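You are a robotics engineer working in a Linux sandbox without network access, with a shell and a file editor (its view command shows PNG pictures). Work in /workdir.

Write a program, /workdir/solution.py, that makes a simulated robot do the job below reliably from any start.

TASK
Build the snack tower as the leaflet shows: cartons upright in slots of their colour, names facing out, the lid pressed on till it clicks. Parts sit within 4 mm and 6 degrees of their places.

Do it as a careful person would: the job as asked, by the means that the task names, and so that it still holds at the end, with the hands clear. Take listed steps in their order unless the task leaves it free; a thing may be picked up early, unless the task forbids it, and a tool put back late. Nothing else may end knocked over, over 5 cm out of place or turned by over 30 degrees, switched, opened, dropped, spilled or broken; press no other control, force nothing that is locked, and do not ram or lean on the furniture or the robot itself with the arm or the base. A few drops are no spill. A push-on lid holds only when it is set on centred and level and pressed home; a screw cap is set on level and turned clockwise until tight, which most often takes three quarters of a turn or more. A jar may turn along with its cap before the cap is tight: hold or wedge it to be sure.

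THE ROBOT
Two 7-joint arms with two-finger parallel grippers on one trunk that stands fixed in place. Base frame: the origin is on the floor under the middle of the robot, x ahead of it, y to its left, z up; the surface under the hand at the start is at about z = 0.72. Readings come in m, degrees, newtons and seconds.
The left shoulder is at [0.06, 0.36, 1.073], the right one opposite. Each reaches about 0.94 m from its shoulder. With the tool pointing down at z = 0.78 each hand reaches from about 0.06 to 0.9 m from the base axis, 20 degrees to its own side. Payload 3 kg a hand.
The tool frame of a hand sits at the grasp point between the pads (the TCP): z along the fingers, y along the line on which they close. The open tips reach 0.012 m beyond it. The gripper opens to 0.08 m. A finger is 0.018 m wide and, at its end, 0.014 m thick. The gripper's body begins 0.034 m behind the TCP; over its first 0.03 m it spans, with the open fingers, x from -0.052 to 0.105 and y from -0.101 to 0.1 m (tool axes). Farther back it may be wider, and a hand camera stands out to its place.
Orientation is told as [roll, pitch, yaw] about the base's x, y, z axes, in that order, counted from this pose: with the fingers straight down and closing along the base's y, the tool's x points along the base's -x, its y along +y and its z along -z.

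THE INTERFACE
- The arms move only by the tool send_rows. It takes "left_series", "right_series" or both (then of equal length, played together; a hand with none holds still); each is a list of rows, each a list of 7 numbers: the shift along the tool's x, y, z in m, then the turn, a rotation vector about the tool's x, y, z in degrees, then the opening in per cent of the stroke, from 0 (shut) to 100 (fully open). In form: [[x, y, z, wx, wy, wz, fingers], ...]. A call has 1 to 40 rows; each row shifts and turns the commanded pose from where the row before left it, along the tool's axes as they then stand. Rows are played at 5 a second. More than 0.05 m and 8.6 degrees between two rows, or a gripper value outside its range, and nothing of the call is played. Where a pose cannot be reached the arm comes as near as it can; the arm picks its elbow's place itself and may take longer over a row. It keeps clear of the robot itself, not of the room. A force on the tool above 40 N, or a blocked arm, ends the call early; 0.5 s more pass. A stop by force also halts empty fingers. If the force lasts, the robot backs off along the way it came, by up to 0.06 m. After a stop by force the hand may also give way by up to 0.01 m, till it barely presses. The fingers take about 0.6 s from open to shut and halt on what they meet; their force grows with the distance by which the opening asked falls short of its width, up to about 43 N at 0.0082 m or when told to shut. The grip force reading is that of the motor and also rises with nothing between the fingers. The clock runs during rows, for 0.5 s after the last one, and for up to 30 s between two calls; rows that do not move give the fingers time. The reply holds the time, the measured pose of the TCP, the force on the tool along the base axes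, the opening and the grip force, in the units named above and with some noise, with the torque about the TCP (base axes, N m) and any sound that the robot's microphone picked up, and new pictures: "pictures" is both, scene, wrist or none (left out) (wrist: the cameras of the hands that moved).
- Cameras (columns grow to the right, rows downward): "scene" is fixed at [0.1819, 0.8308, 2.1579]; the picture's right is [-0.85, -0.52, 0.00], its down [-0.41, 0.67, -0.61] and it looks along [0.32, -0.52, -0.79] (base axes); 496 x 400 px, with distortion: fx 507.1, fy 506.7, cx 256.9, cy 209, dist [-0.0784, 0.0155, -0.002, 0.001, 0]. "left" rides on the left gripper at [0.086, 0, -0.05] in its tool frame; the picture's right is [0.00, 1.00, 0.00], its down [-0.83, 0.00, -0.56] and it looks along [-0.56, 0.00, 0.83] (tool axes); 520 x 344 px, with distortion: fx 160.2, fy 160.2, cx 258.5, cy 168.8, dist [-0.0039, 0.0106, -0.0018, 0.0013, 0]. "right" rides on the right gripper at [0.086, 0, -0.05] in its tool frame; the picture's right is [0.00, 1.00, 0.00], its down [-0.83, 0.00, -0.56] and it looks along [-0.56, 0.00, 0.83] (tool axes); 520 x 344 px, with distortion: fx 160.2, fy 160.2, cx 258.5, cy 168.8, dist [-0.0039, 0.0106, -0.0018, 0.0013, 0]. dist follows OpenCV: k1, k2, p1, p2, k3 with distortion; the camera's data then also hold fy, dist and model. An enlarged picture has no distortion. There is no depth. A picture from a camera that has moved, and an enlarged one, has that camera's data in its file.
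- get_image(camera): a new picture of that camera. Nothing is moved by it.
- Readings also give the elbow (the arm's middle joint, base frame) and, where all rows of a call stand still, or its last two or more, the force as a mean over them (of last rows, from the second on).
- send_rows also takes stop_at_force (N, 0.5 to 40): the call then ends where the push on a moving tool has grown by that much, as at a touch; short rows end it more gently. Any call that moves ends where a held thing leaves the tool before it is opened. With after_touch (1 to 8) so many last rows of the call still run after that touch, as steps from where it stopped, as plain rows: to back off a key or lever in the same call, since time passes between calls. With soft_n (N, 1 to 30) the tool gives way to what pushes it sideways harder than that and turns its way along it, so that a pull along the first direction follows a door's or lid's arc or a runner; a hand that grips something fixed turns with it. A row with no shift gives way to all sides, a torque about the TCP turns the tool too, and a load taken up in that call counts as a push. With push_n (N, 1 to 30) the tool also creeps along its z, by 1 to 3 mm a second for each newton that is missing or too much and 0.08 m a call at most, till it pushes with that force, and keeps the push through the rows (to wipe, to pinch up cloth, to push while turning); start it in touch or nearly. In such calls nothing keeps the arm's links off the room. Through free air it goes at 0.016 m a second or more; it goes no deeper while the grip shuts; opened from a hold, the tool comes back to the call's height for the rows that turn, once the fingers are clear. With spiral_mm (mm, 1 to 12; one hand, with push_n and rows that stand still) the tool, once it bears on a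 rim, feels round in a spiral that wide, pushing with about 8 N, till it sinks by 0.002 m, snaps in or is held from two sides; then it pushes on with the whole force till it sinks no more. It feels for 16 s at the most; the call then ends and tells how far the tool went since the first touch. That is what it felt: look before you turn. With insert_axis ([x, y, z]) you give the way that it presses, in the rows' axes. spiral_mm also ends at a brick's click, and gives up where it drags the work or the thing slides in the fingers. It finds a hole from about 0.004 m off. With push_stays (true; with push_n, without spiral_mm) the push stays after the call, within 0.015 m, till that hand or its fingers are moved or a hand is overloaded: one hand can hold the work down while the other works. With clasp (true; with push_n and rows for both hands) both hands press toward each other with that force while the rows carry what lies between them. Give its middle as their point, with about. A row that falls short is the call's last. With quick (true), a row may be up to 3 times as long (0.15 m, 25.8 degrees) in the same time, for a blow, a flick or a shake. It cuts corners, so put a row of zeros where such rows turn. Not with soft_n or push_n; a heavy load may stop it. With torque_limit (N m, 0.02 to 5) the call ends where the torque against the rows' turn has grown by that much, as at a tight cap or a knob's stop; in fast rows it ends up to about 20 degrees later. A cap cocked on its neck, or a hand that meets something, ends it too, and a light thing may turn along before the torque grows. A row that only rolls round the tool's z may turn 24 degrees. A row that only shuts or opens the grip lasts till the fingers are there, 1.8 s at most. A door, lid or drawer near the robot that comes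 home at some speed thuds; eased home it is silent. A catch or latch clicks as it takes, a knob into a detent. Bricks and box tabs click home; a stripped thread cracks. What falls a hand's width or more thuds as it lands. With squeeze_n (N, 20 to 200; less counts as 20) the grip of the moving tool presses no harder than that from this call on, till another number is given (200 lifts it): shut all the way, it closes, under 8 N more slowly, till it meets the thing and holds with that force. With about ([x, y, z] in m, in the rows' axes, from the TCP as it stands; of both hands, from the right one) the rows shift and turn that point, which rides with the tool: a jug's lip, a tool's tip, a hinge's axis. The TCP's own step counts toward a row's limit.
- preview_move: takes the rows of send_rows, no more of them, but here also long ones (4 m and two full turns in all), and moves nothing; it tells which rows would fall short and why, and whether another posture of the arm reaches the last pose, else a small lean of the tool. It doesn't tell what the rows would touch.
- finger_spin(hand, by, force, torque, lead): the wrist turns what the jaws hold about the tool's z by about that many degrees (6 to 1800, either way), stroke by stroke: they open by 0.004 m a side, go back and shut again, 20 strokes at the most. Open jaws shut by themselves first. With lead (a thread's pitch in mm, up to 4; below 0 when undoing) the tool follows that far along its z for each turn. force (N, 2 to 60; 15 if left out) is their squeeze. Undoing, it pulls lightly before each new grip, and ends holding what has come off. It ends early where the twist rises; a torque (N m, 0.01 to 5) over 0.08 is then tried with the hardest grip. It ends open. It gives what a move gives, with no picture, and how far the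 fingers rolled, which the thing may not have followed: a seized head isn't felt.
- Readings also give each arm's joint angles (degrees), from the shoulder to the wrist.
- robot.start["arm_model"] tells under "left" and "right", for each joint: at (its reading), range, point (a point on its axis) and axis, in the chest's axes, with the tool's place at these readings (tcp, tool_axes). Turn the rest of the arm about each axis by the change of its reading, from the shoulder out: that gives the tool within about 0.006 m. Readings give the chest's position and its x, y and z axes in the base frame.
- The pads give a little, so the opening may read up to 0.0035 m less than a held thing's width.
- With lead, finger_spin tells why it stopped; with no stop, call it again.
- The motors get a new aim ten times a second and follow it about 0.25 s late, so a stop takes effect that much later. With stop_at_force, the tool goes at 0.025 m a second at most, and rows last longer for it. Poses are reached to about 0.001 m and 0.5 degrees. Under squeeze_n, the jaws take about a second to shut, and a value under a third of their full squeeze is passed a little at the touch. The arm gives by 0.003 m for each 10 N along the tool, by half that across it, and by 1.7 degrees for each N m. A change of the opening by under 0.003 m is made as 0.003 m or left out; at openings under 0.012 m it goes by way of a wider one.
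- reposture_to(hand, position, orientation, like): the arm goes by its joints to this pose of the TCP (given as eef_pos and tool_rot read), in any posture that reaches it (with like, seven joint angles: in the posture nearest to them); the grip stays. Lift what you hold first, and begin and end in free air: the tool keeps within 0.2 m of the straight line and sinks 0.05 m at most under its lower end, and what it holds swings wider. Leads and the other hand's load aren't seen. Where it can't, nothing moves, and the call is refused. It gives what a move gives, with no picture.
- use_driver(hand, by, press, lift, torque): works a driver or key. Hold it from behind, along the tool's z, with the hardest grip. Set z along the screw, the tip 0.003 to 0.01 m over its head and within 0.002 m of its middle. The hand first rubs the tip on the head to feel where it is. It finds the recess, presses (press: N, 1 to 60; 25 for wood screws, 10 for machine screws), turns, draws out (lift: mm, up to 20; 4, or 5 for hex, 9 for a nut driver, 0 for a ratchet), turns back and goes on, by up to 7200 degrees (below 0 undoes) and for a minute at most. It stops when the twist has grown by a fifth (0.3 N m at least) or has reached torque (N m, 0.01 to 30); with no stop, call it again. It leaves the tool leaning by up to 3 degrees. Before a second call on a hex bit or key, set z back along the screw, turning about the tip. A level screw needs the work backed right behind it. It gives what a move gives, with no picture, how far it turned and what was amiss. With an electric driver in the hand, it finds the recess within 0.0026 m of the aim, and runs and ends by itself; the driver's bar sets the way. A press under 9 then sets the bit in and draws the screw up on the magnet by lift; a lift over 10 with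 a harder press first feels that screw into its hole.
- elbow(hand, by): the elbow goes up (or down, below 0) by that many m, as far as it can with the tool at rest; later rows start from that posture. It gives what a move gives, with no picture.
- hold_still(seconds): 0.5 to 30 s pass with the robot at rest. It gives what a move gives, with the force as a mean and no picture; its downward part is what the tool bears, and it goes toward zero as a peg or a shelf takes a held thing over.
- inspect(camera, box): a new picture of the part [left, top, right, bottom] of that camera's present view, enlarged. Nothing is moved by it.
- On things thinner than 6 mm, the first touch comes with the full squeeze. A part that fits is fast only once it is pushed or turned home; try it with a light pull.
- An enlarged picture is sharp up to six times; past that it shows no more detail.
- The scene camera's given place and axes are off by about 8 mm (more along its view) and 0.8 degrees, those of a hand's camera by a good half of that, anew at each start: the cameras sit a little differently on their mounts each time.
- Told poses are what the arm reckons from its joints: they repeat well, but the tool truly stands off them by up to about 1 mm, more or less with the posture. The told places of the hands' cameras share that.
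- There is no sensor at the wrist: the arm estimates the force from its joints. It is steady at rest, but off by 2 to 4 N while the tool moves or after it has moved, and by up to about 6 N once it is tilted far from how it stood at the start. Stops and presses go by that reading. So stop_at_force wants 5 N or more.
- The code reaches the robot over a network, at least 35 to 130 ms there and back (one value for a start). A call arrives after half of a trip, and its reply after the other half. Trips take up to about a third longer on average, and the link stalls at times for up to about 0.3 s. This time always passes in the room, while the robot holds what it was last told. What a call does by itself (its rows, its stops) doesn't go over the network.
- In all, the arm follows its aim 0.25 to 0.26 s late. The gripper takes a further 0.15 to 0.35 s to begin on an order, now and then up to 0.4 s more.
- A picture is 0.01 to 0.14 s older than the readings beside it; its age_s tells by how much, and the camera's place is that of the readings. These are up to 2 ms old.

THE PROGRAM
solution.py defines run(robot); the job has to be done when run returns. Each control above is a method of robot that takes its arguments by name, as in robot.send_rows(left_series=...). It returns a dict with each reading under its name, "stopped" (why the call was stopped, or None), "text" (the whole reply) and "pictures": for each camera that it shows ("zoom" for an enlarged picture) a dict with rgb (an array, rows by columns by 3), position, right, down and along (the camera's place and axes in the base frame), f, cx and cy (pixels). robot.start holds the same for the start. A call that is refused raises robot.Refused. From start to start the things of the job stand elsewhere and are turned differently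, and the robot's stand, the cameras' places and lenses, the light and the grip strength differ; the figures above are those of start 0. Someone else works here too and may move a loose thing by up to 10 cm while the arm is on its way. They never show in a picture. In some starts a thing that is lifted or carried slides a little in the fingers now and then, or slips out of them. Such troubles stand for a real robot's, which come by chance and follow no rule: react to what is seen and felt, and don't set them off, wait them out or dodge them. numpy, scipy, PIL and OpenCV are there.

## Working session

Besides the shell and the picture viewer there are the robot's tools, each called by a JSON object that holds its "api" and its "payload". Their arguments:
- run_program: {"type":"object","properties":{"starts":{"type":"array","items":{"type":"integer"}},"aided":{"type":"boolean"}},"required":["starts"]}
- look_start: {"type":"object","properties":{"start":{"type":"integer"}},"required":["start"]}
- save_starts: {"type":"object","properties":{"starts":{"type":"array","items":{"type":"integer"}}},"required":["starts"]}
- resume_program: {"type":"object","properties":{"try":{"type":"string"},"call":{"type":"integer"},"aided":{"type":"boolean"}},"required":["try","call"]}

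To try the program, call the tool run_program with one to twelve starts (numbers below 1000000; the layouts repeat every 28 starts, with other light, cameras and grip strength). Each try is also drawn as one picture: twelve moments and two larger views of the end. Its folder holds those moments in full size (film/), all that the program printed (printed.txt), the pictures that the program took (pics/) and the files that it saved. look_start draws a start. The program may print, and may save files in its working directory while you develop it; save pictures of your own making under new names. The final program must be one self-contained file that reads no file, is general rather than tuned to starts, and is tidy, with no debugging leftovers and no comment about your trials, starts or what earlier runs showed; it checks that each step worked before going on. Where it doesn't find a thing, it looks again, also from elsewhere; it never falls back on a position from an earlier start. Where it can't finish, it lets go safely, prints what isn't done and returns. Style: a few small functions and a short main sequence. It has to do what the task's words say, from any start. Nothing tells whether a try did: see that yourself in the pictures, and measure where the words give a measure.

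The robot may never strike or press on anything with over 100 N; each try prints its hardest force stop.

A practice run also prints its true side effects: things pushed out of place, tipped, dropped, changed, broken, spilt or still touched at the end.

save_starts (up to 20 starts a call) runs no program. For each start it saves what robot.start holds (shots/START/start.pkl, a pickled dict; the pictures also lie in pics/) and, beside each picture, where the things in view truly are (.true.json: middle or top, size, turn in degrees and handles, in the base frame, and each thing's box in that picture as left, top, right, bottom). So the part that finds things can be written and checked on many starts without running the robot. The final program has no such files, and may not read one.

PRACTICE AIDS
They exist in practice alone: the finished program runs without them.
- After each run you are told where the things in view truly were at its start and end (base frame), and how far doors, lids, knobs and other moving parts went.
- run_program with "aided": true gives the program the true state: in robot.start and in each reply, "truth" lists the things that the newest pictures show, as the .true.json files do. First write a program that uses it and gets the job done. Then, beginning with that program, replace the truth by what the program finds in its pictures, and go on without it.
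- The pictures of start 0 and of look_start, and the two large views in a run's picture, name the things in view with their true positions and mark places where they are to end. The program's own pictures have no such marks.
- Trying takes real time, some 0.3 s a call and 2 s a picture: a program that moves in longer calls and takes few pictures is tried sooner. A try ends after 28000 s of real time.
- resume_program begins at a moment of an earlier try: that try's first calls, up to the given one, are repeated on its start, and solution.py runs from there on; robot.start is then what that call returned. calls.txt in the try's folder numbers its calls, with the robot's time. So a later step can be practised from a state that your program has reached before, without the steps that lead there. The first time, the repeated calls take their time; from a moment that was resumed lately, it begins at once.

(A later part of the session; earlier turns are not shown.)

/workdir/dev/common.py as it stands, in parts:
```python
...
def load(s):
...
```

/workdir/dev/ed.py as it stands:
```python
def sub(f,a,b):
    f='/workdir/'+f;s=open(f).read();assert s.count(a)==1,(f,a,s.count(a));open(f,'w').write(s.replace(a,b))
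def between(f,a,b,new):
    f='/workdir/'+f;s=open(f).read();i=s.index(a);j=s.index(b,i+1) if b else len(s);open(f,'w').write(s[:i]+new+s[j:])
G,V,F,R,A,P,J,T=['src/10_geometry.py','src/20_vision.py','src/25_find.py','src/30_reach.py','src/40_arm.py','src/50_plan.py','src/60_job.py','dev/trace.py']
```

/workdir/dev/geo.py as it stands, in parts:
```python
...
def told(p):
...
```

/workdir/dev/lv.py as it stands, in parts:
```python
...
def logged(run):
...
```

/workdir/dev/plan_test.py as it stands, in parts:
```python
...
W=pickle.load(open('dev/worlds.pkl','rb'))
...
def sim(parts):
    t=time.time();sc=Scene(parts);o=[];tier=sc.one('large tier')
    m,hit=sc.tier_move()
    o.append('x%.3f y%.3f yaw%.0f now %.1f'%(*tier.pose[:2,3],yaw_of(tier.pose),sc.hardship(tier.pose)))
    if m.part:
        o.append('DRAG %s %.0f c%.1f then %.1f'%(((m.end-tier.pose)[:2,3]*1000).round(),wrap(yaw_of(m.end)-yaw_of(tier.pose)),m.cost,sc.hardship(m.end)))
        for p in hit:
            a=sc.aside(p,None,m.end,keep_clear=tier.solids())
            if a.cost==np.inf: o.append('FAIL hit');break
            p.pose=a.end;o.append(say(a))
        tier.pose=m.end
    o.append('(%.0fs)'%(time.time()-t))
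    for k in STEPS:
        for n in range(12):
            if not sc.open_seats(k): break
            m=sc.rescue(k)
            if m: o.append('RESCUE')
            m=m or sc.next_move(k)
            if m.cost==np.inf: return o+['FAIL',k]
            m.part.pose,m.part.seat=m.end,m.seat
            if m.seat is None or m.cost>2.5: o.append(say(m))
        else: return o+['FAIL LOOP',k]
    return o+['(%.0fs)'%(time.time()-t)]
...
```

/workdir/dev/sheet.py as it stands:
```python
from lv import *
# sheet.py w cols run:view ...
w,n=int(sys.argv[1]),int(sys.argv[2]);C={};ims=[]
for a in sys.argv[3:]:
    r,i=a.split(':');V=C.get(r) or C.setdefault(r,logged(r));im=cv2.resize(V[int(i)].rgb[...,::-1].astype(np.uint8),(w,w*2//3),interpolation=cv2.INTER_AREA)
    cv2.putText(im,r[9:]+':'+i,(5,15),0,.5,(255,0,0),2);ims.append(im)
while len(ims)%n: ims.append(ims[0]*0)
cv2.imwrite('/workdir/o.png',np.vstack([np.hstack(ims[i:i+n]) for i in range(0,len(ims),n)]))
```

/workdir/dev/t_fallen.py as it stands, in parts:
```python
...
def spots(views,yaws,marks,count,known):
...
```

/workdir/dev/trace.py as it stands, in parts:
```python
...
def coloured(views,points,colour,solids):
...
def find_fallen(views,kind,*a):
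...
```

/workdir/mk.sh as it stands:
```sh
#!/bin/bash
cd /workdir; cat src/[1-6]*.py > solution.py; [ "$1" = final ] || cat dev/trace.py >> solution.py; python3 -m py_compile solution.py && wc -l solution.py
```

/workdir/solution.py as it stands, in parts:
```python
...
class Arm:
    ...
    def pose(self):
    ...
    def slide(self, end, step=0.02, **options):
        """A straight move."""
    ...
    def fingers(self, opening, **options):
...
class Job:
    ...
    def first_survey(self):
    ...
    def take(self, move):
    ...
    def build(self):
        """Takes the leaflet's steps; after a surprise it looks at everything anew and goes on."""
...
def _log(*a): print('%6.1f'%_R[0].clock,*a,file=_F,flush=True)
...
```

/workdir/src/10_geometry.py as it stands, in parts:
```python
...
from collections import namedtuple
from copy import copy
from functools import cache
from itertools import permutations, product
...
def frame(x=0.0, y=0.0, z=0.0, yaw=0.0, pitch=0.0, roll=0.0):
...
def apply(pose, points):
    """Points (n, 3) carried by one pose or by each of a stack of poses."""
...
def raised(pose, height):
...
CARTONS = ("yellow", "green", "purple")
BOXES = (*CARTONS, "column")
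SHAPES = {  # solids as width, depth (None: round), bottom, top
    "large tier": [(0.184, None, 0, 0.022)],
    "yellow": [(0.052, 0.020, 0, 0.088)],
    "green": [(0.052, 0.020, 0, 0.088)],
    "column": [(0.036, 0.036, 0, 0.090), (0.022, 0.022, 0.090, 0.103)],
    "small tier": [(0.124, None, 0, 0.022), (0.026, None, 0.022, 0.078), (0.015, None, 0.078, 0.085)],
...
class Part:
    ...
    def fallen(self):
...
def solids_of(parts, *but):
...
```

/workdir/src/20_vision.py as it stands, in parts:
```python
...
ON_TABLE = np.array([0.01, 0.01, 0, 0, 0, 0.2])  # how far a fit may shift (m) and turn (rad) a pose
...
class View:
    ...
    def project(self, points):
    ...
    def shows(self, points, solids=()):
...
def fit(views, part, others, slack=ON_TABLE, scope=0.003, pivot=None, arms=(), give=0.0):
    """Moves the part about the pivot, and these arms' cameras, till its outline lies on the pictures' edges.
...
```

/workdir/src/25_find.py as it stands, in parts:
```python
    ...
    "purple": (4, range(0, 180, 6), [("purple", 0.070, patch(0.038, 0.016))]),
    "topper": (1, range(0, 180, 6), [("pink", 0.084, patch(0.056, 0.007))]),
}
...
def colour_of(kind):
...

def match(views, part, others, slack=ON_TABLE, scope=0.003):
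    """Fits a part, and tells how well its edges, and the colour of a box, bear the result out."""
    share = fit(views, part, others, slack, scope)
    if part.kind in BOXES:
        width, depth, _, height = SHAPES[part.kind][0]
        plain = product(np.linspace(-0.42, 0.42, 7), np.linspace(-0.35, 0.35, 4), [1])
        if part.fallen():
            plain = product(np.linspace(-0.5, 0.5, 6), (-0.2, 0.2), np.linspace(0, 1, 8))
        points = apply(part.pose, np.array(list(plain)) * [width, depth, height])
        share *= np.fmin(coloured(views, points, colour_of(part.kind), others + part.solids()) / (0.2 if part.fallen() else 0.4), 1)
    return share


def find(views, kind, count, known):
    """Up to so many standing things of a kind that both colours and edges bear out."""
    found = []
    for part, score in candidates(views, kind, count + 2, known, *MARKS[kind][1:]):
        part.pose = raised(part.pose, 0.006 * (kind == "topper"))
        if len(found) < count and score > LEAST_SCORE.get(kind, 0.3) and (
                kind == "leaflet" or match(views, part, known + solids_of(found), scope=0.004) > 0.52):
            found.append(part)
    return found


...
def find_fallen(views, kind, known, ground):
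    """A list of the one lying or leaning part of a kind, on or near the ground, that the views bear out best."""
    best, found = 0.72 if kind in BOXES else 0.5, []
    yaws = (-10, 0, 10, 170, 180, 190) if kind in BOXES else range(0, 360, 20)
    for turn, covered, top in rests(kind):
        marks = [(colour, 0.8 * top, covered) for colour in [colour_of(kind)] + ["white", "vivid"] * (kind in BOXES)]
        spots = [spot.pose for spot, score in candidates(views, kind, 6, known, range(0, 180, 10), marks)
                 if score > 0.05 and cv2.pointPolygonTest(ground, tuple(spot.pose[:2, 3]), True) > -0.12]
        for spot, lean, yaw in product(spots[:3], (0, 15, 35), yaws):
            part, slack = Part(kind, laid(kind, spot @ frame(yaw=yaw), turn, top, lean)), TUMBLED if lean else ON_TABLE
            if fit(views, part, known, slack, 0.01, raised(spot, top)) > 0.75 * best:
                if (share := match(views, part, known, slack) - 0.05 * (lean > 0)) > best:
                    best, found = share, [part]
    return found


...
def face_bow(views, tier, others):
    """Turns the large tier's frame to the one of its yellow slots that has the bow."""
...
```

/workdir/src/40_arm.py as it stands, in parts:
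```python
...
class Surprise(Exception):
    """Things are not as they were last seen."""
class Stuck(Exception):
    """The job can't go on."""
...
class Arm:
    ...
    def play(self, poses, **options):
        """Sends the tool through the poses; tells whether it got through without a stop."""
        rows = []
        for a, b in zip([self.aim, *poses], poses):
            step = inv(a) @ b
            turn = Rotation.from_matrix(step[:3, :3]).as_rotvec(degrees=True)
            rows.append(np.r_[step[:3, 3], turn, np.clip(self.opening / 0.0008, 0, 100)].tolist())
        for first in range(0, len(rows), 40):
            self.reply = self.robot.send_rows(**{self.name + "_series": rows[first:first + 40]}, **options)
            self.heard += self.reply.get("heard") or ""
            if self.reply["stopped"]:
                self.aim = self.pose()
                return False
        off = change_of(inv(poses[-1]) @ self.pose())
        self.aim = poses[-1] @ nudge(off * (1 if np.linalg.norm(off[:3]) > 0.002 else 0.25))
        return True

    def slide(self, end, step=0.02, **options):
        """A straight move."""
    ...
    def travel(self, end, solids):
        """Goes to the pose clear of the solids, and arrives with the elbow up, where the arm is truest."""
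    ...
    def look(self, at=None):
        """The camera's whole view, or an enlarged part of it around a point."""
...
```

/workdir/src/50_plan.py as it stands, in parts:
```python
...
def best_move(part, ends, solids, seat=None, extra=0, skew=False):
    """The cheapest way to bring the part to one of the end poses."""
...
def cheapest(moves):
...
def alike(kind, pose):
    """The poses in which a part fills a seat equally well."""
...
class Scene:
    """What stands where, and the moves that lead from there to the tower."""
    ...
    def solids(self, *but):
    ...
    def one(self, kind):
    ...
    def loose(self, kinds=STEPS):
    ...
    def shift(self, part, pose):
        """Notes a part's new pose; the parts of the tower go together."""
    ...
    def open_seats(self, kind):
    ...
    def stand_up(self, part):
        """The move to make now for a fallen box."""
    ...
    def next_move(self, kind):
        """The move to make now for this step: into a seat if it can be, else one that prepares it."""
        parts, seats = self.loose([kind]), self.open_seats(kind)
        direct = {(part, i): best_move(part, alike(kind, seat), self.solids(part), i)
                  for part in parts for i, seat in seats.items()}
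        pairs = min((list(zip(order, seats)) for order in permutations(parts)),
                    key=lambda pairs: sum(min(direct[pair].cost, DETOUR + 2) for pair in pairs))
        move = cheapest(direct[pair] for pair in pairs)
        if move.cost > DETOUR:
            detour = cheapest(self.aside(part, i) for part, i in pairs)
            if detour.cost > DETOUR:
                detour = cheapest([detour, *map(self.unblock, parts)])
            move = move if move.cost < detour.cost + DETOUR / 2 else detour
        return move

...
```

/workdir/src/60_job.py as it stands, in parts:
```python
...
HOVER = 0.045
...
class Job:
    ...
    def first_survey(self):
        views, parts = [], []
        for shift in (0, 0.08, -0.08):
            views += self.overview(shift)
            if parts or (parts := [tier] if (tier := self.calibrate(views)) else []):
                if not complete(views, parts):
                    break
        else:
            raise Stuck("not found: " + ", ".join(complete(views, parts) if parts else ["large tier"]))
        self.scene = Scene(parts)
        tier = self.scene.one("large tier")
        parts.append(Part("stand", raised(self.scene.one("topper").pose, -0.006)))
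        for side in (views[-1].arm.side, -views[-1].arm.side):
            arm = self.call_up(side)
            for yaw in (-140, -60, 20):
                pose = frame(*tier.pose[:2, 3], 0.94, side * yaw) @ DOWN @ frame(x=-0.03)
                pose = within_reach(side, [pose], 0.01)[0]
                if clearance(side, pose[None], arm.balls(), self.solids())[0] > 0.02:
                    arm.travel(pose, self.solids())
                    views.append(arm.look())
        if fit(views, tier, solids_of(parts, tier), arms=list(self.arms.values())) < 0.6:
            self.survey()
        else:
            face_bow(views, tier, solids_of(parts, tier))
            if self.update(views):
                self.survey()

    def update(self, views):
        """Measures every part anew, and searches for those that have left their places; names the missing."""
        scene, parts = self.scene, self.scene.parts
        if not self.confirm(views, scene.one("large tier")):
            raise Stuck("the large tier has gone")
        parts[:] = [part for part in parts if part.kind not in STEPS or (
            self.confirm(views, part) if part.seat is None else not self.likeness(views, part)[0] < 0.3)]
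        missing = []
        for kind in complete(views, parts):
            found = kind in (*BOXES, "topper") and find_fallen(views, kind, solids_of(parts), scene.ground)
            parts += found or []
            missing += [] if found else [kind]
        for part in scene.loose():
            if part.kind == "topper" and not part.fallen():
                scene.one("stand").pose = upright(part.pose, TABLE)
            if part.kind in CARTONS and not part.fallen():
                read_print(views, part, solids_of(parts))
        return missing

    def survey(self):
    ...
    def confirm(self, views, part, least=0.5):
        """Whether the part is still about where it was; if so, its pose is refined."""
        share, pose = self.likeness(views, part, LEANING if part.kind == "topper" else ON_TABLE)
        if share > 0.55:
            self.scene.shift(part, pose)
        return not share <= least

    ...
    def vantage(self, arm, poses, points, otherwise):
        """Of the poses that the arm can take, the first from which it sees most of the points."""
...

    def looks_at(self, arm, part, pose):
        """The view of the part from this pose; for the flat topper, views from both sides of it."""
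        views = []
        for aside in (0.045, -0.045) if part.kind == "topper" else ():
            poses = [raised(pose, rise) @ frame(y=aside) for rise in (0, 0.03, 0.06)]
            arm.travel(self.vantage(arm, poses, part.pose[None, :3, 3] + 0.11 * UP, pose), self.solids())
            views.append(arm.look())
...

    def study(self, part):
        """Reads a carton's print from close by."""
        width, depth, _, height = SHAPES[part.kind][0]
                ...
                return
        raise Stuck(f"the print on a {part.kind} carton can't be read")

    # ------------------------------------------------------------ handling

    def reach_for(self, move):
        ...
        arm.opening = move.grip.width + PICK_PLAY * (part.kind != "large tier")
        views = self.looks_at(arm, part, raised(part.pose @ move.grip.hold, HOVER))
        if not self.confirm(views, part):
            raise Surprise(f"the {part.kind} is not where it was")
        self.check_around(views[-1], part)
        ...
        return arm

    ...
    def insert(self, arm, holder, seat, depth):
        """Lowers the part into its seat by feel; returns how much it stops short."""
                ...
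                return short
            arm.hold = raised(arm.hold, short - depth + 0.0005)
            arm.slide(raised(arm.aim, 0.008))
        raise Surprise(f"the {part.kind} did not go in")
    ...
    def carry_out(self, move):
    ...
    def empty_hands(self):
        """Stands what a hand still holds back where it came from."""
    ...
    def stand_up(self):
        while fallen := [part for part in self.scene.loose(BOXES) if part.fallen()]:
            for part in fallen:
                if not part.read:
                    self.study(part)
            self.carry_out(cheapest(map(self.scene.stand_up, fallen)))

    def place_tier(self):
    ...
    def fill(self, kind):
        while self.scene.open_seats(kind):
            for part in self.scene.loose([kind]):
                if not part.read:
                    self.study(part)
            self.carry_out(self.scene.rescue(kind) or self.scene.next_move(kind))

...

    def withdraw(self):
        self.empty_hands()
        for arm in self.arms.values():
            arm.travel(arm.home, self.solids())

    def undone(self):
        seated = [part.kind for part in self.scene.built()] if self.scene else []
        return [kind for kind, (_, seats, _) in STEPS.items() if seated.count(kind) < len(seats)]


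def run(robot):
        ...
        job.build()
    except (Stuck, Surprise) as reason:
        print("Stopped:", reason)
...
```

```bash
cd /workdir/dev && python3 - <<'E'
from ed import *
sub(F,'"topper": (1, range(0, 180, 6),','"topper": (1, range(-180, 0, 6),')
sub(P,'''        direct = {(part, i): best_move(part, alike(kind, seat), self.solids(part), i)
''','''        extra = (0, 3) if kind == "topper" else 0  # its front is the side that faced the robot
        direct = {(part, i): best_move(part, alike(kind, seat), self.solids(part), i, extra)
''')
between(J,'''        if fit(views, tier, solids_of(parts, tier), arms=list''','''        parts[:] = [''','''        share = fit(views, tier, solids_of(parts, tier), arms=list(self.arms.values()))
        face_bow(views, tier, solids_of(parts, tier))
        if share < 0.6 or self.update(views):
            self.survey()

    def update(self, views):
        """Measures every part anew, and searches for those that have left their places; names the missing."""
        scene, parts, tier = self.scene, self.scene.parts, self.scene.one("large tier")
        if not self.confirm(views, tier):
            if not (found := find(views, tier.kind, 1, [])):
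                return [tier.kind]
            face_bow(views, found[0], solids_of(scene.loose()))
            scene.shift(tier, found[0].pose)
''')
sub(J,'self.confirm(views, part) if part.seat is None else','self.confirm(views, part, 0.68) if part.seat is None else')
sub(J,'''        if share > 0.55:
            self.scene.shift(part, pose)
''','''        if part.kind in CARTONS and share < 0.85:  # its long edges also fit where it has moved along them
            others = solids_of(self.scene.parts, part)
            if any(match(views, Part(part.kind, pose @ frame(x=x / 100)), others) > share + 0.12 for x in (-3, -2, -1, 1, 2, 3)):
                return False
        if share > max(least, 0.55):
            self.scene.shift(part, pose)
''')
between(J,'    def looks_at(','    def study(','''    def looks_at(self, arm, part, pose, from_sides=False):
        """The view of the part from this pose, or else, as always for the flat topper, views from both sides of it."""
        views = []
        for aside in (0.045, -0.045) if from_sides or part.kind == "topper" else ():
            poses = [raised(pose, rise) @ frame(y=aside) for rise in (0, 0.03, 0.06)]
            top = apply(part.pose, np.array([[0, 0, 0.11]]))
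            arm.travel(self.vantage(arm, poses, top, pose), self.solids())
            views.append(arm.look())
        arm.travel(pose, self.solids())
        return views or [arm.look()]

''')
sub(J,'''        """Reads a carton's print from close by."""''','''        """Reads a carton's print from close by; tells whether that worked."""''')
sub(J,'''                return
        raise Stuck(f"the print on a {part.kind} carton can't be read")
''','''                return True
        return False
''')
sub(J,'''        views = self.looks_at(arm, part, raised(part.pose @ move.grip.hold, HOVER))
        if not self.confirm(views, part):
            raise''','''        hover = raised(part.pose @ move.grip.hold, HOVER)
        views = self.looks_at(arm, part, hover)
        if not (self.confirm(views, part) or self.confirm(views + self.looks_at(arm, part, hover, True), part)):
            raise''')
sub(J,'''            arm.hold = raised(arm.hold, short - depth + 0.0005)
''','''            early = short - depth + 0.0015
            arm.hold = raised(arm.hold, early - np.clip(early, -0.002, 0.002))
''')
sub(J,'''            for part in fallen:
                if not part.read:
                    self.study(part)
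            self.carry_out(cheapest(map(self.scene.stand_up, fallen)))
''','''            self.carry_out(cheapest([self.scene.stand_up(part) for part in fallen if part.read or self.study(part)]))
''')
sub(J,'''            for part in self.scene.loose([kind]):
                if not part.read:
                    self.study(part)
''','''            if not all(part.read or self.study(part) for part in self.scene.loose([kind])):
                raise Surprise(f"the print on a {kind} carton can't be read")
''')
between(J,'    def withdraw(self):','    def undone(','''    def withdraw(self):
        """Lets go of what the hands hold and takes them clear of the table."""
        for _ in range(3):
            with suppress(Surprise):
                self.empty_hands()
                for arm in self.arms.values():
                    arm.travel(arm.home, self.solids())
                return

''')
sub(J,'except (Stuck, Surprise) as reason:','except (Stuck, Surprise, robot.Refused) as reason:')
sub(G,'from copy import copy\n','from contextlib import suppress\nfrom copy import copy\n')
E
cd ..; ./mk.sh; export OMP_NUM_THREADS=1; python3 -c "
import pickle;W=pickle.load(open('dev/worlds.pkl','rb'));print(list(W), [ (k,p[:2,:2].round(1)) for k,p in W[1] if k=='topper'])"; cat dev/mkworlds.py; (time python3 dev/plan_test.py 0 1 2 3 4 5 6 > /tmp/p1.txt 2>&1 & python3 dev/plan_test.py 7 8 9 10 11 12 13 > /tmp/p2.txt 2>&1; wait); cat /tmp/p1.txt /tmp/p2.txt
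```

```text
1502 solution.py
[1, 2, 3, 5, 6, 7, 8, 9, 10, 11, 12, 13] [('topper', array([[ 0.,  1.],
       [-1.,  0.]]))]
exec(open('/workdir/dev/common.py').read())
M=pickle.load(open('dev/mounts.pkl','rb'));W=pickle.load(open('dev/worlds.pkl','rb'))
for s in STARTS:
    arms,S,C,P,D=load(s)
    for n in arms: arms[n].mount=M[s][n]
    r=Part('rack',dict(W[s])['rack']);sh=fit(S+C,r,solids_of(P),scope=.005);t=dict(W[s])['topper']
    print(s,round(sh,2),((r.pose-t)[:2,3]*1000).round(1),round(yaw_of(r.pose),1))
    W[s]=[(k,r.pose if k=='rack' else p) for k,p in W[s] if k!='stand']+[('stand',frame(*t[:2,3],TABLE))]
pickle.dump(W,open('dev/worlds.pkl','wb'))
Traceback (most recent call last):
  File "/workdir/dev/plan_test.py", line 31, in <module>
    print(s,*sim([Part(k,p) for k,p in W[s]]),flush=True)
                                       ~^^^
KeyError: 0
7 x0.705 y-0.070 yaw-90 now 1.2 (0s) p>3:l10/3.9 (3s)
8 x0.807 y-0.102 yaw-92 now inf DRAG [-45. -20.] 0 c5.1 then 1.5 (3s) p-ASIDE:r0/0.8 p-ASIDE:r35s10/5.6 (6s)
9 x0.805 y0.030 yaw-90 now inf DRAG [-75.   0.] 0 c8.1 then 1.5 c-ASIDE:r0/0.0 (6s) p>1:r20/2.7 p-ASIDE:r10s15/6.1 (9s)
10 x0.753 y-0.070 yaw-9 now 1.9 (0s) p>3:r10/3.9 p-ASIDE:r10/1.4 (2s)
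11 x0.755 y0.030 yaw-90 now 6.9 DRAG [-30.   0.] 0 c4.6 then 1.5 (2s) p>0:r0/3.4 p-ASIDE:l10/0.9 (5s)
12 x0.741 y0.010 yaw-84 now 3.3 (0s) (2s)
13 x0.746 y-0.011 yaw-89 now 6.7 DRAG [-15. -20.] 0 c4.5 then 1.5 (2s) p-ASIDE:l10/1.0 (5s)
real	0m0.270s
user	0m0.229s
sys	0m0.035s
```

```bash
cd /workdir; export OMP_NUM_THREADS=1; sed -i "s/if m.seat is None or m.cost>2.5: o.append(say(m))/if m.seat is None or m.cost>2.5 or k=='topper': o.append(say(m)+(' flip%d'%abs(wrap(yaw_of(m.end)-yaw_of(tier.pose)))) * (k=='topper'))/" dev/plan_test.py; (python3 dev/plan_test.py 1 2 3 5 6 7 > /tmp/p1.txt 2>&1 & python3 dev/plan_test.py 8 9 10 11 12 13 > /tmp/p2.txt 2>&1; wait); cat /tmp/p1.txt /tmp/p2.txt
```

```text
1 x0.805 y-0.020 yaw-90 now inf DRAG [-75.  20.] -40 c7.1 then 1.5 (5s) c>0:l30/3.5 p-ASIDE:r5s-15/3.8 p-ASIDE:r20s30/8.6 p>2:r10/4.4 t>0:r10/0.3 flip135 (8s)
2 x0.755 y0.080 yaw-90 now 2.0 (0s) p-ASIDE:l25s25/6.5 t>0:l10/0.5 flip0 (2s)
3 x0.755 y-0.094 yaw-3 now 1.5 (0s) g-ASIDE:l30/3.1 p-ASIDE:r10/2.6 t>0:r0/0.5 flip180 (2s)
5 x0.705 y-0.020 yaw-90 now 1.5 (0s) p-ASIDE:l10/0.9 p-ASIDE:r25s-20/4.9 t>0:r0/0.9 flip180 (4s)
6 x0.767 y-0.003 yaw90 now 6.0 DRAG [-30. -40.] 0 c5.1 then 1.5 (2s) p>1:r10/2.9 p-ASIDE:r10/1.3 t>0:r0/0.3 flip90 (3s)
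7 x0.705 y-0.070 yaw-90 now 1.2 (0s) p>3:l10/3.9 t>0:r0/0.8 flip90 (2s)
8 x0.807 y-0.102 yaw-92 now inf DRAG [-45. -20.] 0 c5.1 then 1.5 (3s) p-ASIDE:r0/0.8 p-ASIDE:r35s10/5.6 t>0:r0/0.3 flip90 (6s)
9 x0.805 y0.030 yaw-90 now inf DRAG [-75.   0.] 0 c8.1 then 1.5 c-ASIDE:r0/0.0 (6s) p>1:r20/2.7 p-ASIDE:r10s15/6.1 t>0:r10/0.2 flip90 (8s)
10 x0.753 y-0.070 yaw-9 now 1.9 (0s) p>3:r10/3.9 p-ASIDE:r10/1.4 t>0:r0/0.5 flip135 (1s)
11 x0.755 y0.030 yaw-90 now 6.9 DRAG [-30.   0.] 0 c4.6 then 1.5 (2s) p>0:r0/3.4 p-ASIDE:l10/0.9 t>0:l20/1.5 flip135 (5s)
12 x0.741 y0.010 yaw-84 now 3.3 (0s) t>0:r10/0.5 flip90 (2s)
13 x0.746 y-0.011 yaw-89 now 6.7 DRAG [-15. -20.] 0 c4.5 then 1.5 (2s) p-ASIDE:l10/1.0 t>0:r0/0.5 flip45 (5s)
```

```bash
cd /workdir; export OMP_NUM_THREADS=1; python3 - <<'E'
import sys;sys.path.insert(0,'dev')
from ed import *
sub('dev/plan_test.py',"            m.part.pose,m.part.seat=m.end,m.seat\n","            m.part.pose,m.part.seat=m.end if m.seat is None or k=='topper' else sc.open_seats(k)[m.seat],m.seat\n")
E
(python3 dev/plan_test.py 1 2 3 5 6 7 > /tmp/p1.txt 2>&1 & python3 dev/plan_test.py 8 9 10 11 12 13 > /tmp/p2.txt 2>&1; wait); cat /tmp/p1.txt /tmp/p2.txt | sed 's/ .* t>/ t>/'
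```

```text
1 t>0:r10/0.7 flip0 (9s)
2 t>0:l10/0.5 flip0 (2s)
3 t>0:r0/0.5 flip0 (2s)
5 t>0:r10/0.7 flip0 (4s)
6 t>0:r0/0.4 flip0 (3s)
7 t>0:r0/0.8 flip0 (2s)
8 t>0:r0/0.3 flip0 (6s)
9 t>0:r10/0.6 flip0 (9s)
10 t>0:r0/0.5 flip0 (1s)
11 t>0:r10/0.9 flip0 (5s)
12 t>0:r10/1.1 flip0 (2s)
13 t>0:r0/0.5 flip0 (6s)
```

```bash
cd /workdir; cat > dev/topper_test.py <<'E'
def _drop_topper(job):
    sc=job.scene;p=sc.one('topper');rng=np.random.default_rng(int(sc.one('lid').pose[0,3]*1e5))
    m=best_move(p,[raised(p.pose,.08)],sc.solids(p))
    arm=job.take(m);arm.slide(raised(arm.aim,rng.uniform(.03,.12)))
    a=rng.uniform(0,6.3);arm.slide(frame(.004*np.cos(a),.004*np.sin(a))@arm.aim);arm.load=None;arm.fingers(.03);arm.slide(raised(arm.aim,.05))
    _log('DROPPED topper')
def _run(robot):
    job=Job(robot);job.first_survey();_drop_topper(job)
    try: job.survey()
    except Stuck as e: print('STUCK',e)
    else:
        if FULL: job.build()
    job.withdraw()
FULL=False
E
./mk.sh && cat dev/topper_test.py >> solution.py
```

```text
1502 solution.py
```

{"api": "run_program", "payload": {"starts": [57,58,61,62,63,66], "aided": true}}

```text
start 57: the program ran to its end; ended at 156 s after 66 calls; force stops 0; side effects: none; picture: runs/030_start57/film.png
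truly, at the start (base frame, m): large round tier middle [0.796, -0.02, 0.731], turned -90.0 degrees; yellow wafer carton middle [0.667, 0.19, 0.764], turned 92.0 degrees; green cracker carton middle [0.838, 0.265, 0.764], turned -73.0 degrees; yellow wafer carton middle [0.784, 0.208, 0.764], turned -120.0 degrees; green cracker carton middle [0.737, 0.132, 0.764], turned 175.0 degrees; yellow wafer carton middle [0.719, 0.256, 0.764], turned -145.0 degrees; green cracker carton middle [0.601, 0.002, 0.764], turned -66.0 degrees; gold square column middle [0.897, 0.137, 0.771], turned 105.0 degrees; small round tier middle [0.827, -0.316, 0.762], turned -85.0 degrees; purple sweet carton middle [0.673, -0.388, 0.755], turned 166.0 degrees; purple sweet carton middle [0.732, -0.173, 0.755], turned 62.0 degrees; purple sweet carton middle [0.647, -0.084, 0.755], turned -34.0 degrees; purple sweet carton middle [0.599, -0.347, 0.755], turned -70.0 degrees; pink thank-you topper middle [0.676, -0.295, 0.78], turned -90.0 degrees; round lid with gold knob middle [0.629, -0.177, 0.738], turned -89.0 degrees; banknote on a skewer middle [0.652, -0.45, 0.849], turned -90.0 degrees
truly, at the end (base frame, m): large round tier middle [0.796, -0.02, 0.731], turned -90.0 degrees; yellow wafer carton middle [0.667, 0.19, 0.764], turned 92.0 degrees; green cracker carton middle [0.838, 0.265, 0.764], turned -73.0 degrees; yellow wafer carton middle [0.784, 0.208, 0.764], turned -120.0 degrees; green cracker carton middle [0.737, 0.132, 0.764], turned 175.0 degrees; yellow wafer carton middle [0.719, 0.256, 0.764], turned -145.0 degrees; green cracker carton middle [0.601, 0.002, 0.764], turned -66.0 degrees; gold square column middle [0.897, 0.137, 0.771], turned 105.0 degrees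; small round tier middle [0.827, -0.316, 0.762], turned -85.0 degrees; purple sweet carton middle [0.673, -0.388, 0.755], turned 166.0 degrees; purple sweet carton middle [0.732, -0.173, 0.755], turned 62.0 degrees; purple sweet carton middle [0.647, -0.084, 0.755], turned -34.0 degrees; purple sweet carton middle [0.599, -0.347, 0.755], turned -70.0 degrees; pink thank-you topper middle [0.674, -0.293, 0.78], turned -90.0 degrees; round lid with gold knob middle [0.629, -0.177, 0.738], turned -89.0 degrees; banknote on a skewer middle [0.592, -0.495, 0.849], turned -90.0 degrees
real 179s cpu 22s views 24

start 58: the program ran to its end; ended at 147 s after 65 calls; force stops 0; side effects: none; picture: runs/030_start58/film.png
truly, at the start (base frame, m): large round tier middle [0.746, 0.08, 0.731], turned -90.0 degrees; yellow wafer carton middle [0.691, 0.208, 0.764], turned -2.0 degrees; green cracker carton middle [0.531, 0.341, 0.764], turned 26.0 degrees; yellow wafer carton middle [0.607, 0.222, 0.764], turned -1.0 degrees; green cracker carton middle [0.572, 0.166, 0.764], turned 21.0 degrees; yellow wafer carton middle [0.784, 0.317, 0.764], turned 124.0 degrees; green cracker carton middle [0.627, 0.307, 0.764], turned -132.0 degrees; gold square column middle [0.828, 0.235, 0.771], turned -19.0 degrees; small round tier middle [0.77, -0.149, 0.762], turned -10.0 degrees; purple sweet carton middle [0.553, 0.022, 0.755], turned 14.0 degrees; purple sweet carton middle [0.789, -0.051, 0.755], turned 172.0 degrees; purple sweet carton middle [0.509, 0.1, 0.755], turned -175.0 degrees; purple sweet carton middle [0.611, -0.276, 0.755], turned -110.0 degrees; pink thank-you topper middle [0.626, -0.196, 0.78], turned -90.0 degrees; round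 lid with gold knob middle [0.597, -0.077, 0.738], turned -90.0 degrees; banknote on a skewer middle [0.602, -0.35, 0.849], turned -90.0 degrees
truly, at the end (base frame, m): large round tier middle [0.746, 0.08, 0.731], turned -90.0 degrees; yellow wafer carton middle [0.691, 0.208, 0.764], turned -2.0 degrees; green cracker carton middle [0.531, 0.341, 0.764], turned 26.0 degrees; yellow wafer carton middle [0.607, 0.222, 0.764], turned -1.0 degrees; green cracker carton middle [0.572, 0.166, 0.764], turned 21.0 degrees; yellow wafer carton middle [0.784, 0.317, 0.764], turned 124.0 degrees; green cracker carton middle [0.627, 0.307, 0.764], turned -132.0 degrees; gold square column middle [0.828, 0.235, 0.771], turned -19.0 degrees; small round tier middle [0.77, -0.149, 0.762], turned -10.0 degrees; purple sweet carton middle [0.553, 0.022, 0.755], turned 14.0 degrees; purple sweet carton middle [0.789, -0.051, 0.755], turned 172.0 degrees; purple sweet carton middle [0.509, 0.1, 0.755], turned -175.0 degrees; purple sweet carton middle [0.611, -0.276, 0.755], turned -110.0 degrees; pink thank-you topper middle [0.626, -0.196, 0.78], turned -90.0 degrees; round lid with gold knob middle [0.597, -0.077, 0.738], turned -90.0 degrees; banknote on a skewer middle [0.542, -0.395, 0.849], turned -90.0 degrees
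real 147s cpu 18s views 24

start 61: the program ran to its end; ended at 163 s after 71 calls; force stops 0; side effects: none; picture: runs/030_start61/film.png
truly, at the start (base frame, m): large round tier middle [0.696, -0.02, 0.731], turned -90.0 degrees; yellow wafer carton middle [0.531, 0.183, 0.764], turned -41.0 degrees; green cracker carton middle [0.47, 0.0, 0.764], turned 50.0 degrees; yellow wafer carton middle [0.778, 0.108, 0.764], turned -11.0 degrees; green cracker carton middle [0.737, 0.217, 0.764], turned -141.0 degrees; yellow wafer carton middle [0.494, 0.072, 0.764], turned 127.0 degrees; green cracker carton middle [0.555, -0.014, 0.764], turned -36.0 degrees; gold square column middle [0.667, 0.22, 0.771], turned 81.0 degrees; small round tier middle [0.699, -0.27, 0.762], turned -101.0 degrees; purple sweet carton middle [0.606, 0.11, 0.755], turned -43.0 degrees; purple sweet carton middle [0.746, -0.162, 0.755], turned 155.0 degrees; purple sweet carton middle [0.517, -0.263, 0.755], turned 8.0 degrees; purple sweet carton middle [0.519, -0.38, 0.755], turned 22.0 degrees; pink thank-you topper middle [0.576, -0.295, 0.78], turned -90.0 degrees; round lid with gold knob middle [0.519, -0.135, 0.738], turned 2.0 degrees; banknote on a skewer middle [0.552, -0.45, 0.849], turned -90.0 degrees
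truly, at the end (base frame, m): large round tier middle [0.696, -0.02, 0.731], turned -90.0 degrees; yellow wafer carton middle [0.531, 0.183, 0.764], turned -41.0 degrees; green cracker carton middle [0.47, 0.0, 0.764], turned 50.0 degrees; yellow wafer carton middle [0.778, 0.108, 0.764], turned -11.0 degrees; green cracker carton middle [0.737, 0.217, 0.764], turned -141.0 degrees; yellow wafer carton middle [0.494, 0.072, 0.764], turned 127.0 degrees; green cracker carton middle [0.555, -0.014, 0.764], turned -36.0 degrees; gold square column middle [0.667, 0.22, 0.771], turned 81.0 degrees; small round tier middle [0.699, -0.27, 0.762], turned -101.0 degrees; purple sweet carton middle [0.606, 0.11, 0.755], turned -43.0 degrees; purple sweet carton middle [0.746, -0.162, 0.755], turned 155.0 degrees; purple sweet carton middle [0.517, -0.263, 0.755], turned 8.0 degrees; purple sweet carton middle [0.519, -0.38, 0.755], turned 22.0 degrees; pink thank-you topper middle [0.574, -0.296, 0.78], turned -89.0 degrees; round lid with gold knob middle [0.519, -0.135, 0.738], turned 2.0 degrees; banknote on a skewer middle [0.492, -0.495, 0.849], turned -90.0 degrees
real 153s cpu 18s views 24

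start 62: the program ran to its end; ended at 180 s after 65 calls; force stops 0; side effects: none; picture: runs/030_start62/film.png
truly, at the start (base frame, m): large round tier middle [0.776, -0.003, 0.731], turned 90.0 degrees; yellow wafer carton middle [0.571, -0.143, 0.764], turned -21.0 degrees; green cracker carton middle [0.54, -0.218, 0.764], turned -86.0 degrees; yellow wafer carton middle [0.624, 0.007, 0.764], turned -142.0 degrees; green cracker carton middle [0.589, 0.16, 0.764], turned 72.0 degrees; yellow wafer carton middle [0.801, 0.171, 0.764], turned -26.0 degrees; green cracker carton middle [0.776, -0.154, 0.764], turned -157.0 degrees; gold square column middle [0.604, -0.062, 0.771], turned -96.0 degrees; small round tier middle [0.909, -0.419, 0.762], turned -165.0 degrees; purple sweet carton middle [0.715, -0.438, 0.755], turned 39.0 degrees; purple sweet carton middle [0.684, -0.158, 0.755], turned 106.0 degrees; purple sweet carton middle [0.623, -0.483, 0.755], turned 1.0 degrees; purple sweet carton middle [0.803, -0.247, 0.755], turned -133.0 degrees; pink thank-you topper middle [0.676, -0.395, 0.78], turned -90.0 degrees; round lid with gold knob middle [0.639, -0.265, 0.738], turned -102.0 degrees; banknote on a skewer middle [0.652, -0.55, 0.849], turned -90.0 degrees
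truly, at the end (base frame, m): large round tier middle [0.776, -0.003, 0.731], turned 90.0 degrees; yellow wafer carton middle [0.571, -0.143, 0.764], turned -21.0 degrees; green cracker carton middle [0.54, -0.218, 0.764], turned -86.0 degrees; yellow wafer carton middle [0.624, 0.007, 0.764], turned -142.0 degrees; green cracker carton middle [0.589, 0.16, 0.764], turned 72.0 degrees; yellow wafer carton middle [0.801, 0.171, 0.764], turned -26.0 degrees; green cracker carton middle [0.776, -0.154, 0.764], turned -157.0 degrees; gold square column middle [0.604, -0.062, 0.771], turned -96.0 degrees; small round tier middle [0.909, -0.419, 0.762], turned -165.0 degrees; purple sweet carton middle [0.715, -0.438, 0.755], turned 39.0 degrees; purple sweet carton middle [0.684, -0.158, 0.755], turned 106.0 degrees; purple sweet carton middle [0.623, -0.483, 0.755], turned 1.0 degrees; purple sweet carton middle [0.803, -0.247, 0.755], turned -133.0 degrees; pink thank-you topper middle [0.692, -0.448, 0.75], turned -156.0 degrees; round lid with gold knob middle [0.639, -0.265, 0.738], turned -102.0 degrees; banknote on a skewer middle [0.592, -0.595, 0.849], turned -90.0 degrees
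real 238s cpu 54s views 24

start 63: the program ran to its end; ended at 190 s after 69 calls; force stops 0; side effects: none; picture: runs/030_start63/film.png
truly, at the start (base frame, m): large round tier middle [0.696, -0.07, 0.731], turned -90.0 degrees; yellow wafer carton middle [0.654, 0.176, 0.764], turned 108.0 degrees; green cracker carton middle [0.606, 0.17, 0.764], turned -89.0 degrees; yellow wafer carton middle [0.517, 0.083, 0.764], turned -135.0 degrees; green cracker carton middle [0.605, 0.061, 0.764], turned 164.0 degrees; yellow wafer carton middle [0.759, 0.167, 0.764], turned -33.0 degrees; green cracker carton middle [0.743, 0.066, 0.764], turned 30.0 degrees; gold square column middle [0.514, -0.002, 0.771], turned -21.0 degrees; small round tier middle [0.76, -0.4, 0.762], turned 95.0 degrees; purple sweet carton middle [0.466, -0.104, 0.755], turned -10.0 degrees; purple sweet carton middle [0.548, -0.096, 0.755], turned -7.0 degrees; purple sweet carton middle [0.475, -0.162, 0.755], turned 105.0 degrees; purple sweet carton middle [0.478, -0.359, 0.755], turned -90.0 degrees; pink thank-you topper middle [0.576, -0.346, 0.78], turned -90.0 degrees; round lid with gold knob middle [0.574, -0.226, 0.738], turned -91.0 degrees; banknote on a skewer middle [0.552, -0.5, 0.849], turned -90.0 degrees
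truly, at the end (base frame, m): large round tier middle [0.696, -0.07, 0.731], turned -90.0 degrees; yellow wafer carton middle [0.654, 0.176, 0.764], turned 108.0 degrees; green cracker carton middle [0.606, 0.17, 0.764], turned -89.0 degrees; yellow wafer carton middle [0.517, 0.083, 0.764], turned -135.0 degrees; green cracker carton middle [0.605, 0.061, 0.764], turned 164.0 degrees; yellow wafer carton middle [0.759, 0.167, 0.764], turned -33.0 degrees; green cracker carton middle [0.743, 0.066, 0.764], turned 30.0 degrees; gold square column middle [0.514, -0.002, 0.771], turned -21.0 degrees; small round tier middle [0.76, -0.4, 0.762], turned 95.0 degrees; purple sweet carton middle [0.466, -0.104, 0.755], turned -10.0 degrees; purple sweet carton middle [0.548, -0.096, 0.755], turned -7.0 degrees; purple sweet carton middle [0.475, -0.162, 0.755], turned 105.0 degrees; purple sweet carton middle [0.478, -0.359, 0.755], turned -90.0 degrees; pink thank-you topper middle [0.648, -0.371, 0.722], turned -134.0 degrees; round lid with gold knob middle [0.574, -0.226, 0.738], turned -91.0 degrees; banknote on a skewer middle [0.492, -0.545, 0.849], turned -90.0 degrees
real 261s cpu 74s views 24

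start 66: the program ran to its end; ended at 181 s after 66 calls; force stops 0; side effects: none; picture: runs/030_start66/film.png
truly, at the start (base frame, m): large round tier middle [0.752, -0.079, 0.731], turned -9.0 degrees; yellow wafer carton middle [0.587, 0.007, 0.764], turned 144.0 degrees; green cracker carton middle [0.722, 0.179, 0.764], turned -90.0 degrees; yellow wafer carton middle [0.791, 0.112, 0.764], turned -163.0 degrees; green cracker carton middle [0.516, -0.212, 0.764], turned -112.0 degrees; yellow wafer carton middle [0.58, 0.139, 0.764], turned -52.0 degrees; green cracker carton middle [0.529, -0.124, 0.764], turned 140.0 degrees; gold square column middle [0.52, -0.018, 0.771], turned 146.0 degrees; small round tier middle [0.773, -0.368, 0.762], turned -16.0 degrees; purple sweet carton middle [0.603, -0.145, 0.755], turned -1.0 degrees; purple sweet carton middle [0.598, -0.087, 0.755], turned 157.0 degrees; purple sweet carton middle [0.507, -0.292, 0.755], turned -131.0 degrees; purple sweet carton middle [0.533, -0.395, 0.755], turned -10.0 degrees; pink thank-you topper middle [0.626, -0.395, 0.78], turned -90.0 degrees; round lid with gold knob middle [0.622, -0.263, 0.738], turned -89.0 degrees; banknote on a skewer middle [0.602, -0.55, 0.849], turned -90.0 degrees
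truly, at the end (base frame, m): large round tier middle [0.752, -0.079, 0.731], turned -9.0 degrees; yellow wafer carton middle [0.587, 0.007, 0.764], turned 144.0 degrees; green cracker carton middle [0.722, 0.179, 0.764], turned -90.0 degrees; yellow wafer carton middle [0.791, 0.112, 0.764], turned -163.0 degrees; green cracker carton middle [0.516, -0.212, 0.764], turned -112.0 degrees; yellow wafer carton middle [0.58, 0.139, 0.764], turned -52.0 degrees; green cracker carton middle [0.529, -0.124, 0.764], turned 140.0 degrees; gold square column middle [0.52, -0.018, 0.771], turned 146.0 degrees; small round tier middle [0.773, -0.368, 0.762], turned -16.0 degrees; purple sweet carton middle [0.603, -0.145, 0.755], turned -1.0 degrees; purple sweet carton middle [0.598, -0.087, 0.755], turned 157.0 degrees; purple sweet carton middle [0.507, -0.292, 0.755], turned -131.0 degrees; purple sweet carton middle [0.533, -0.395, 0.755], turned -10.0 degrees; pink thank-you topper middle [0.686, -0.397, 0.747], turned -90.0 degrees; round lid with gold knob middle [0.622, -0.263, 0.738], turned -89.0 degrees; banknote on a skewer middle [0.542, -0.595, 0.849], turned -90.0 degrees
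real 260s cpu 78s views 24
```

```bash
cd /workdir; for s in 57 58 61 62 63 66; do echo == $s; cat runs/030_start$s/printed.txt; grep -A30 DROPPED runs/030_start$s/log.txt | grep -v ' view ' | cut -c1-170; done; cd dev; python3 sheet.py 420 3 030_start62:17 030_start62:18 030_start63:17 030_start63:18 030_start66:17 030_start66:18
```

```text
== 57
real 179s cpu 22s views 24
 106.7 DROPPED topper
 106.7 survey call 44
 143.8     elbow left [0.3291, 0.3891, 1.2558] [-15.7, 43.1, 32.6, 65.4, -22.2, 77.3, -165.6]
 144.7 withdraw call 64
 144.7 empty_hands call 64
== 58
real 147s cpu 18s views 24
  97.4 DROPPED topper
  97.4 survey call 43
 112.0     elbow right [0.321, -0.2961, 1.2581] [6.4, 41.9, 24.9, 64.8, -16.8, 76.8, -120.5]
 135.8 withdraw call 63
 135.8 empty_hands call 63
== 61
real 153s cpu 18s views 24
 113.0 DROPPED topper
 113.0 survey call 49
 147.9     elbow left [0.3159, 0.2858, 1.262] [10.6, 40.5, 18.2, 65.1, -12.0, 76.2, -122.6]
 151.9 withdraw call 69
 151.9 empty_hands call 69
== 62
real 238s cpu 54s views 24
 107.9 DROPPED topper
 107.9 survey call 45
 143.0     fit confirm topper 0.55 [3.0 -0.5 0.0 | 0.1 0.5 -3.7] ERR [-16.6  48.1  30.5] yaw 62 tilt 90/1
 143.0 FALLEN topper (0.6788 -0.4213 0.7475 y33.7 t90.0)ERR [ 17.1 -18.6  -2.5] yaw -170 tilt 90/90
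 143.0 withdraw call 63
 143.0 empty_hands call 63
== 63
real 261s cpu 74s views 24
 114.9 DROPPED topper
 114.9 survey call 49
 151.8     fit confirm topper 0.36 [2.7 1.3 0.0 | 0.4 0.2 -1.0] ERR [-71.1  22.5  58.5] yaw 43 tilt 92/1
 151.8 FALLEN topper (0.7346 -0.4081 0.7225 y-107.7 t90.0)ERR [ 34.7 -20.5   0.5] yaw 26 tilt 92/90
 151.8 withdraw call 67
 151.8 empty_hands call 67
== 66
real 260s cpu 78s views 24
 108.7 DROPPED topper
 108.7 survey call 46
 143.6     fit confirm topper 0.41 [0.9 -0.4 0.0 | 0.1 0.0 -10.5] ERR [-60.8   1.8  33.5] yaw -11 tilt 95/1
 143.6 FALLEN topper (0.6292 -0.4019 0.7475 y95.8 t90.0)ERR [-2.6  0.6  0.5] yaw -174 tilt 95/90
 143.6 withdraw call 64
 143.6 empty_hands call 64
```

View /workdir/o.png

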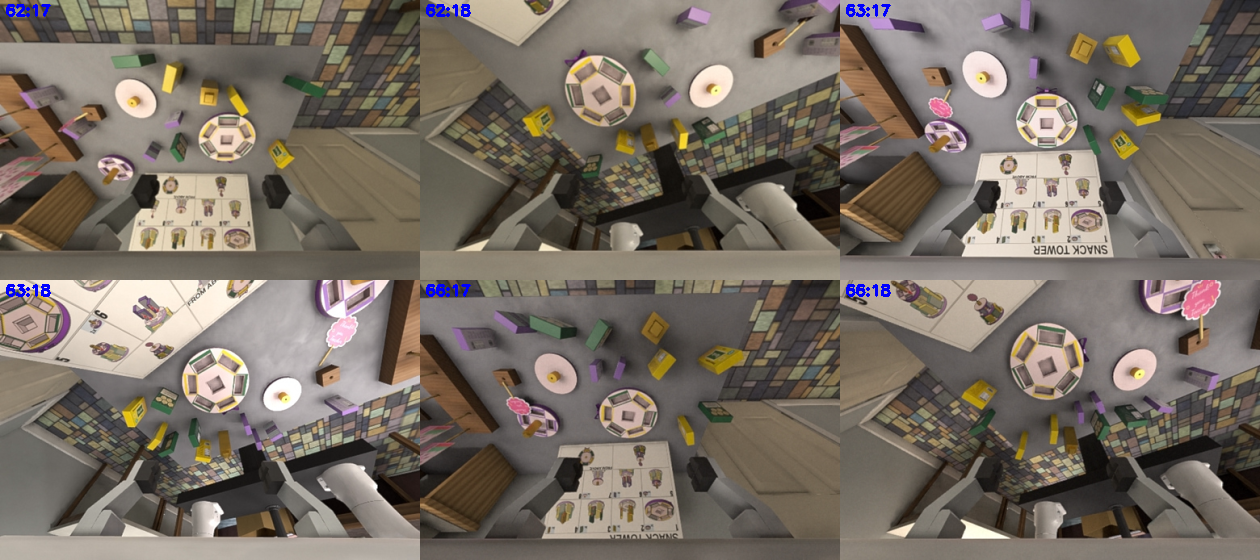

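```bash
cd /workdir/dev && python3 - <<'E'
from ed import *
between(F,'def match(','def find(','''def plain_points(part):
    """Points of a box, or of a fallen topper's stick, that show its plain colour."""
    width, depth, _, height = SHAPES[part.kind][0]
    spread = product(np.linspace(-0.42, 0.42, 7), np.linspace(-0.35, 0.35, 4), [1])
    if part.fallen():
        spread = product(np.linspace(-0.5, 0.5, 6), (-0.2, 0.2), np.linspace(0, 1, 8))
    if not depth:
        spread, depth = product([0], (-0.5, 0.5), np.linspace(0.05, 0.9, 12)), width
    return apply(part.pose, np.array(list(spread)) * [width, depth, height])


def match(views, part, others, slack=ON_TABLE, scope=0.003):
    """Fits a part, and tells how well its edges, and the colour of a box or a stick, bear the result out."""
    share = fit(views, part, others, slack, scope)
    if part.kind in BOXES or part.fallen():
        colour, enough = (colour_of(part.kind), 0.2 if part.fallen() else 0.4) if part.kind in BOXES else ("vivid", 0.8)
        share *= np.fmin(coloured(views, plain_points(part), colour, others + part.solids()) / enough, 1)
    return share


''')
sub(F,'''    yaws = (-10, 0, 10, 170, 180, 190) if kind in BOXES else range(0, 360, 20)
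''','''    leans, yaws = ((0, 15, 35), (-10, 0, 10, 170, 180, 190)) if kind in BOXES else ((-15, 0, 15), range(0, 360, 10))
''')
sub(F,'product(spots[:3], (0, 15, 35), yaws)','product(spots[:3], leans, yaws)')
E
cat > t_ftop.py <<'E'
from lv import *
for run in sys.argv[1:]:
    V=logged(run);W=V[-8:];parts=[p for p in W[0].parts if p.kind!='topper'];t0=time.time()
    sc=Scene(parts);T=[t for v in W for t in v.truth if 'topper' in t['name']][-1]
    r=find_fallen(W,'topper',solids_of(parts),sc.ground)
    for p in r:
        c=apply(p.pose,np.array([[0,0,.0545]]))[0];print(run,'err',((c-T['centre'])*1000).round(1),'tilt',np.degrees(np.arccos(p.pose[2,2])).round(),T['tilt'],'share',match(W,copy(p),solids_of(parts)),fit(W,copy(p),solids_of(parts)),'%.0fs'%(time.time()-t0))
    print(run,len(r))
E
export OMP_NUM_THREADS=1; python3 t_ftop.py 030_start62 030_start63 030_start66
```

```text
030_start62 err [  8.8 -17.4  -8.4] tilt 104.0 90 share 0.7328519855595668 0.7328519855595668 63s
030_start62 1
030_start63 err [ 35.5 -15.8   3.5] tilt 94.0 92 share 0.8925653953178256 0.9019607843137255 114s
030_start63 1
030_start66 err [ 1.7 -0.9  0.5] tilt 90.0 95 share 0.9454094292803971 0.9454094292803971 153s
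030_start66 1
```

```bash
cd /workdir/dev && cat > t_x.py <<'E'
from lv import *
ims=[]
for run in ('030_start62','030_start63'):
    V=logged(run);W=V[-8:];T=[t for v in W for t in v.truth if 'topper' in t['name']][-1];c=np.array([T['centre']])
    W=sorted(W,key=lambda v:np.linalg.norm(v.told[:3,3]-c[0])+(not v.shows(c)[0]))[:4]
    for v in W:
        u=v.project(c)[0];im=cv2.getRectSubPix(v.rgb[...,::-1].astype(np.uint8),(100,100),tuple(map(float,u)));ims.append(cv2.resize(im,(300,300),interpolation=cv2.INTER_CUBIC))
cv2.imwrite('/workdir/o.png',np.vstack([np.hstack(ims[:4]),np.hstack(ims[4:])]))
E
python3 t_x.py
```

```text
(no output)
```

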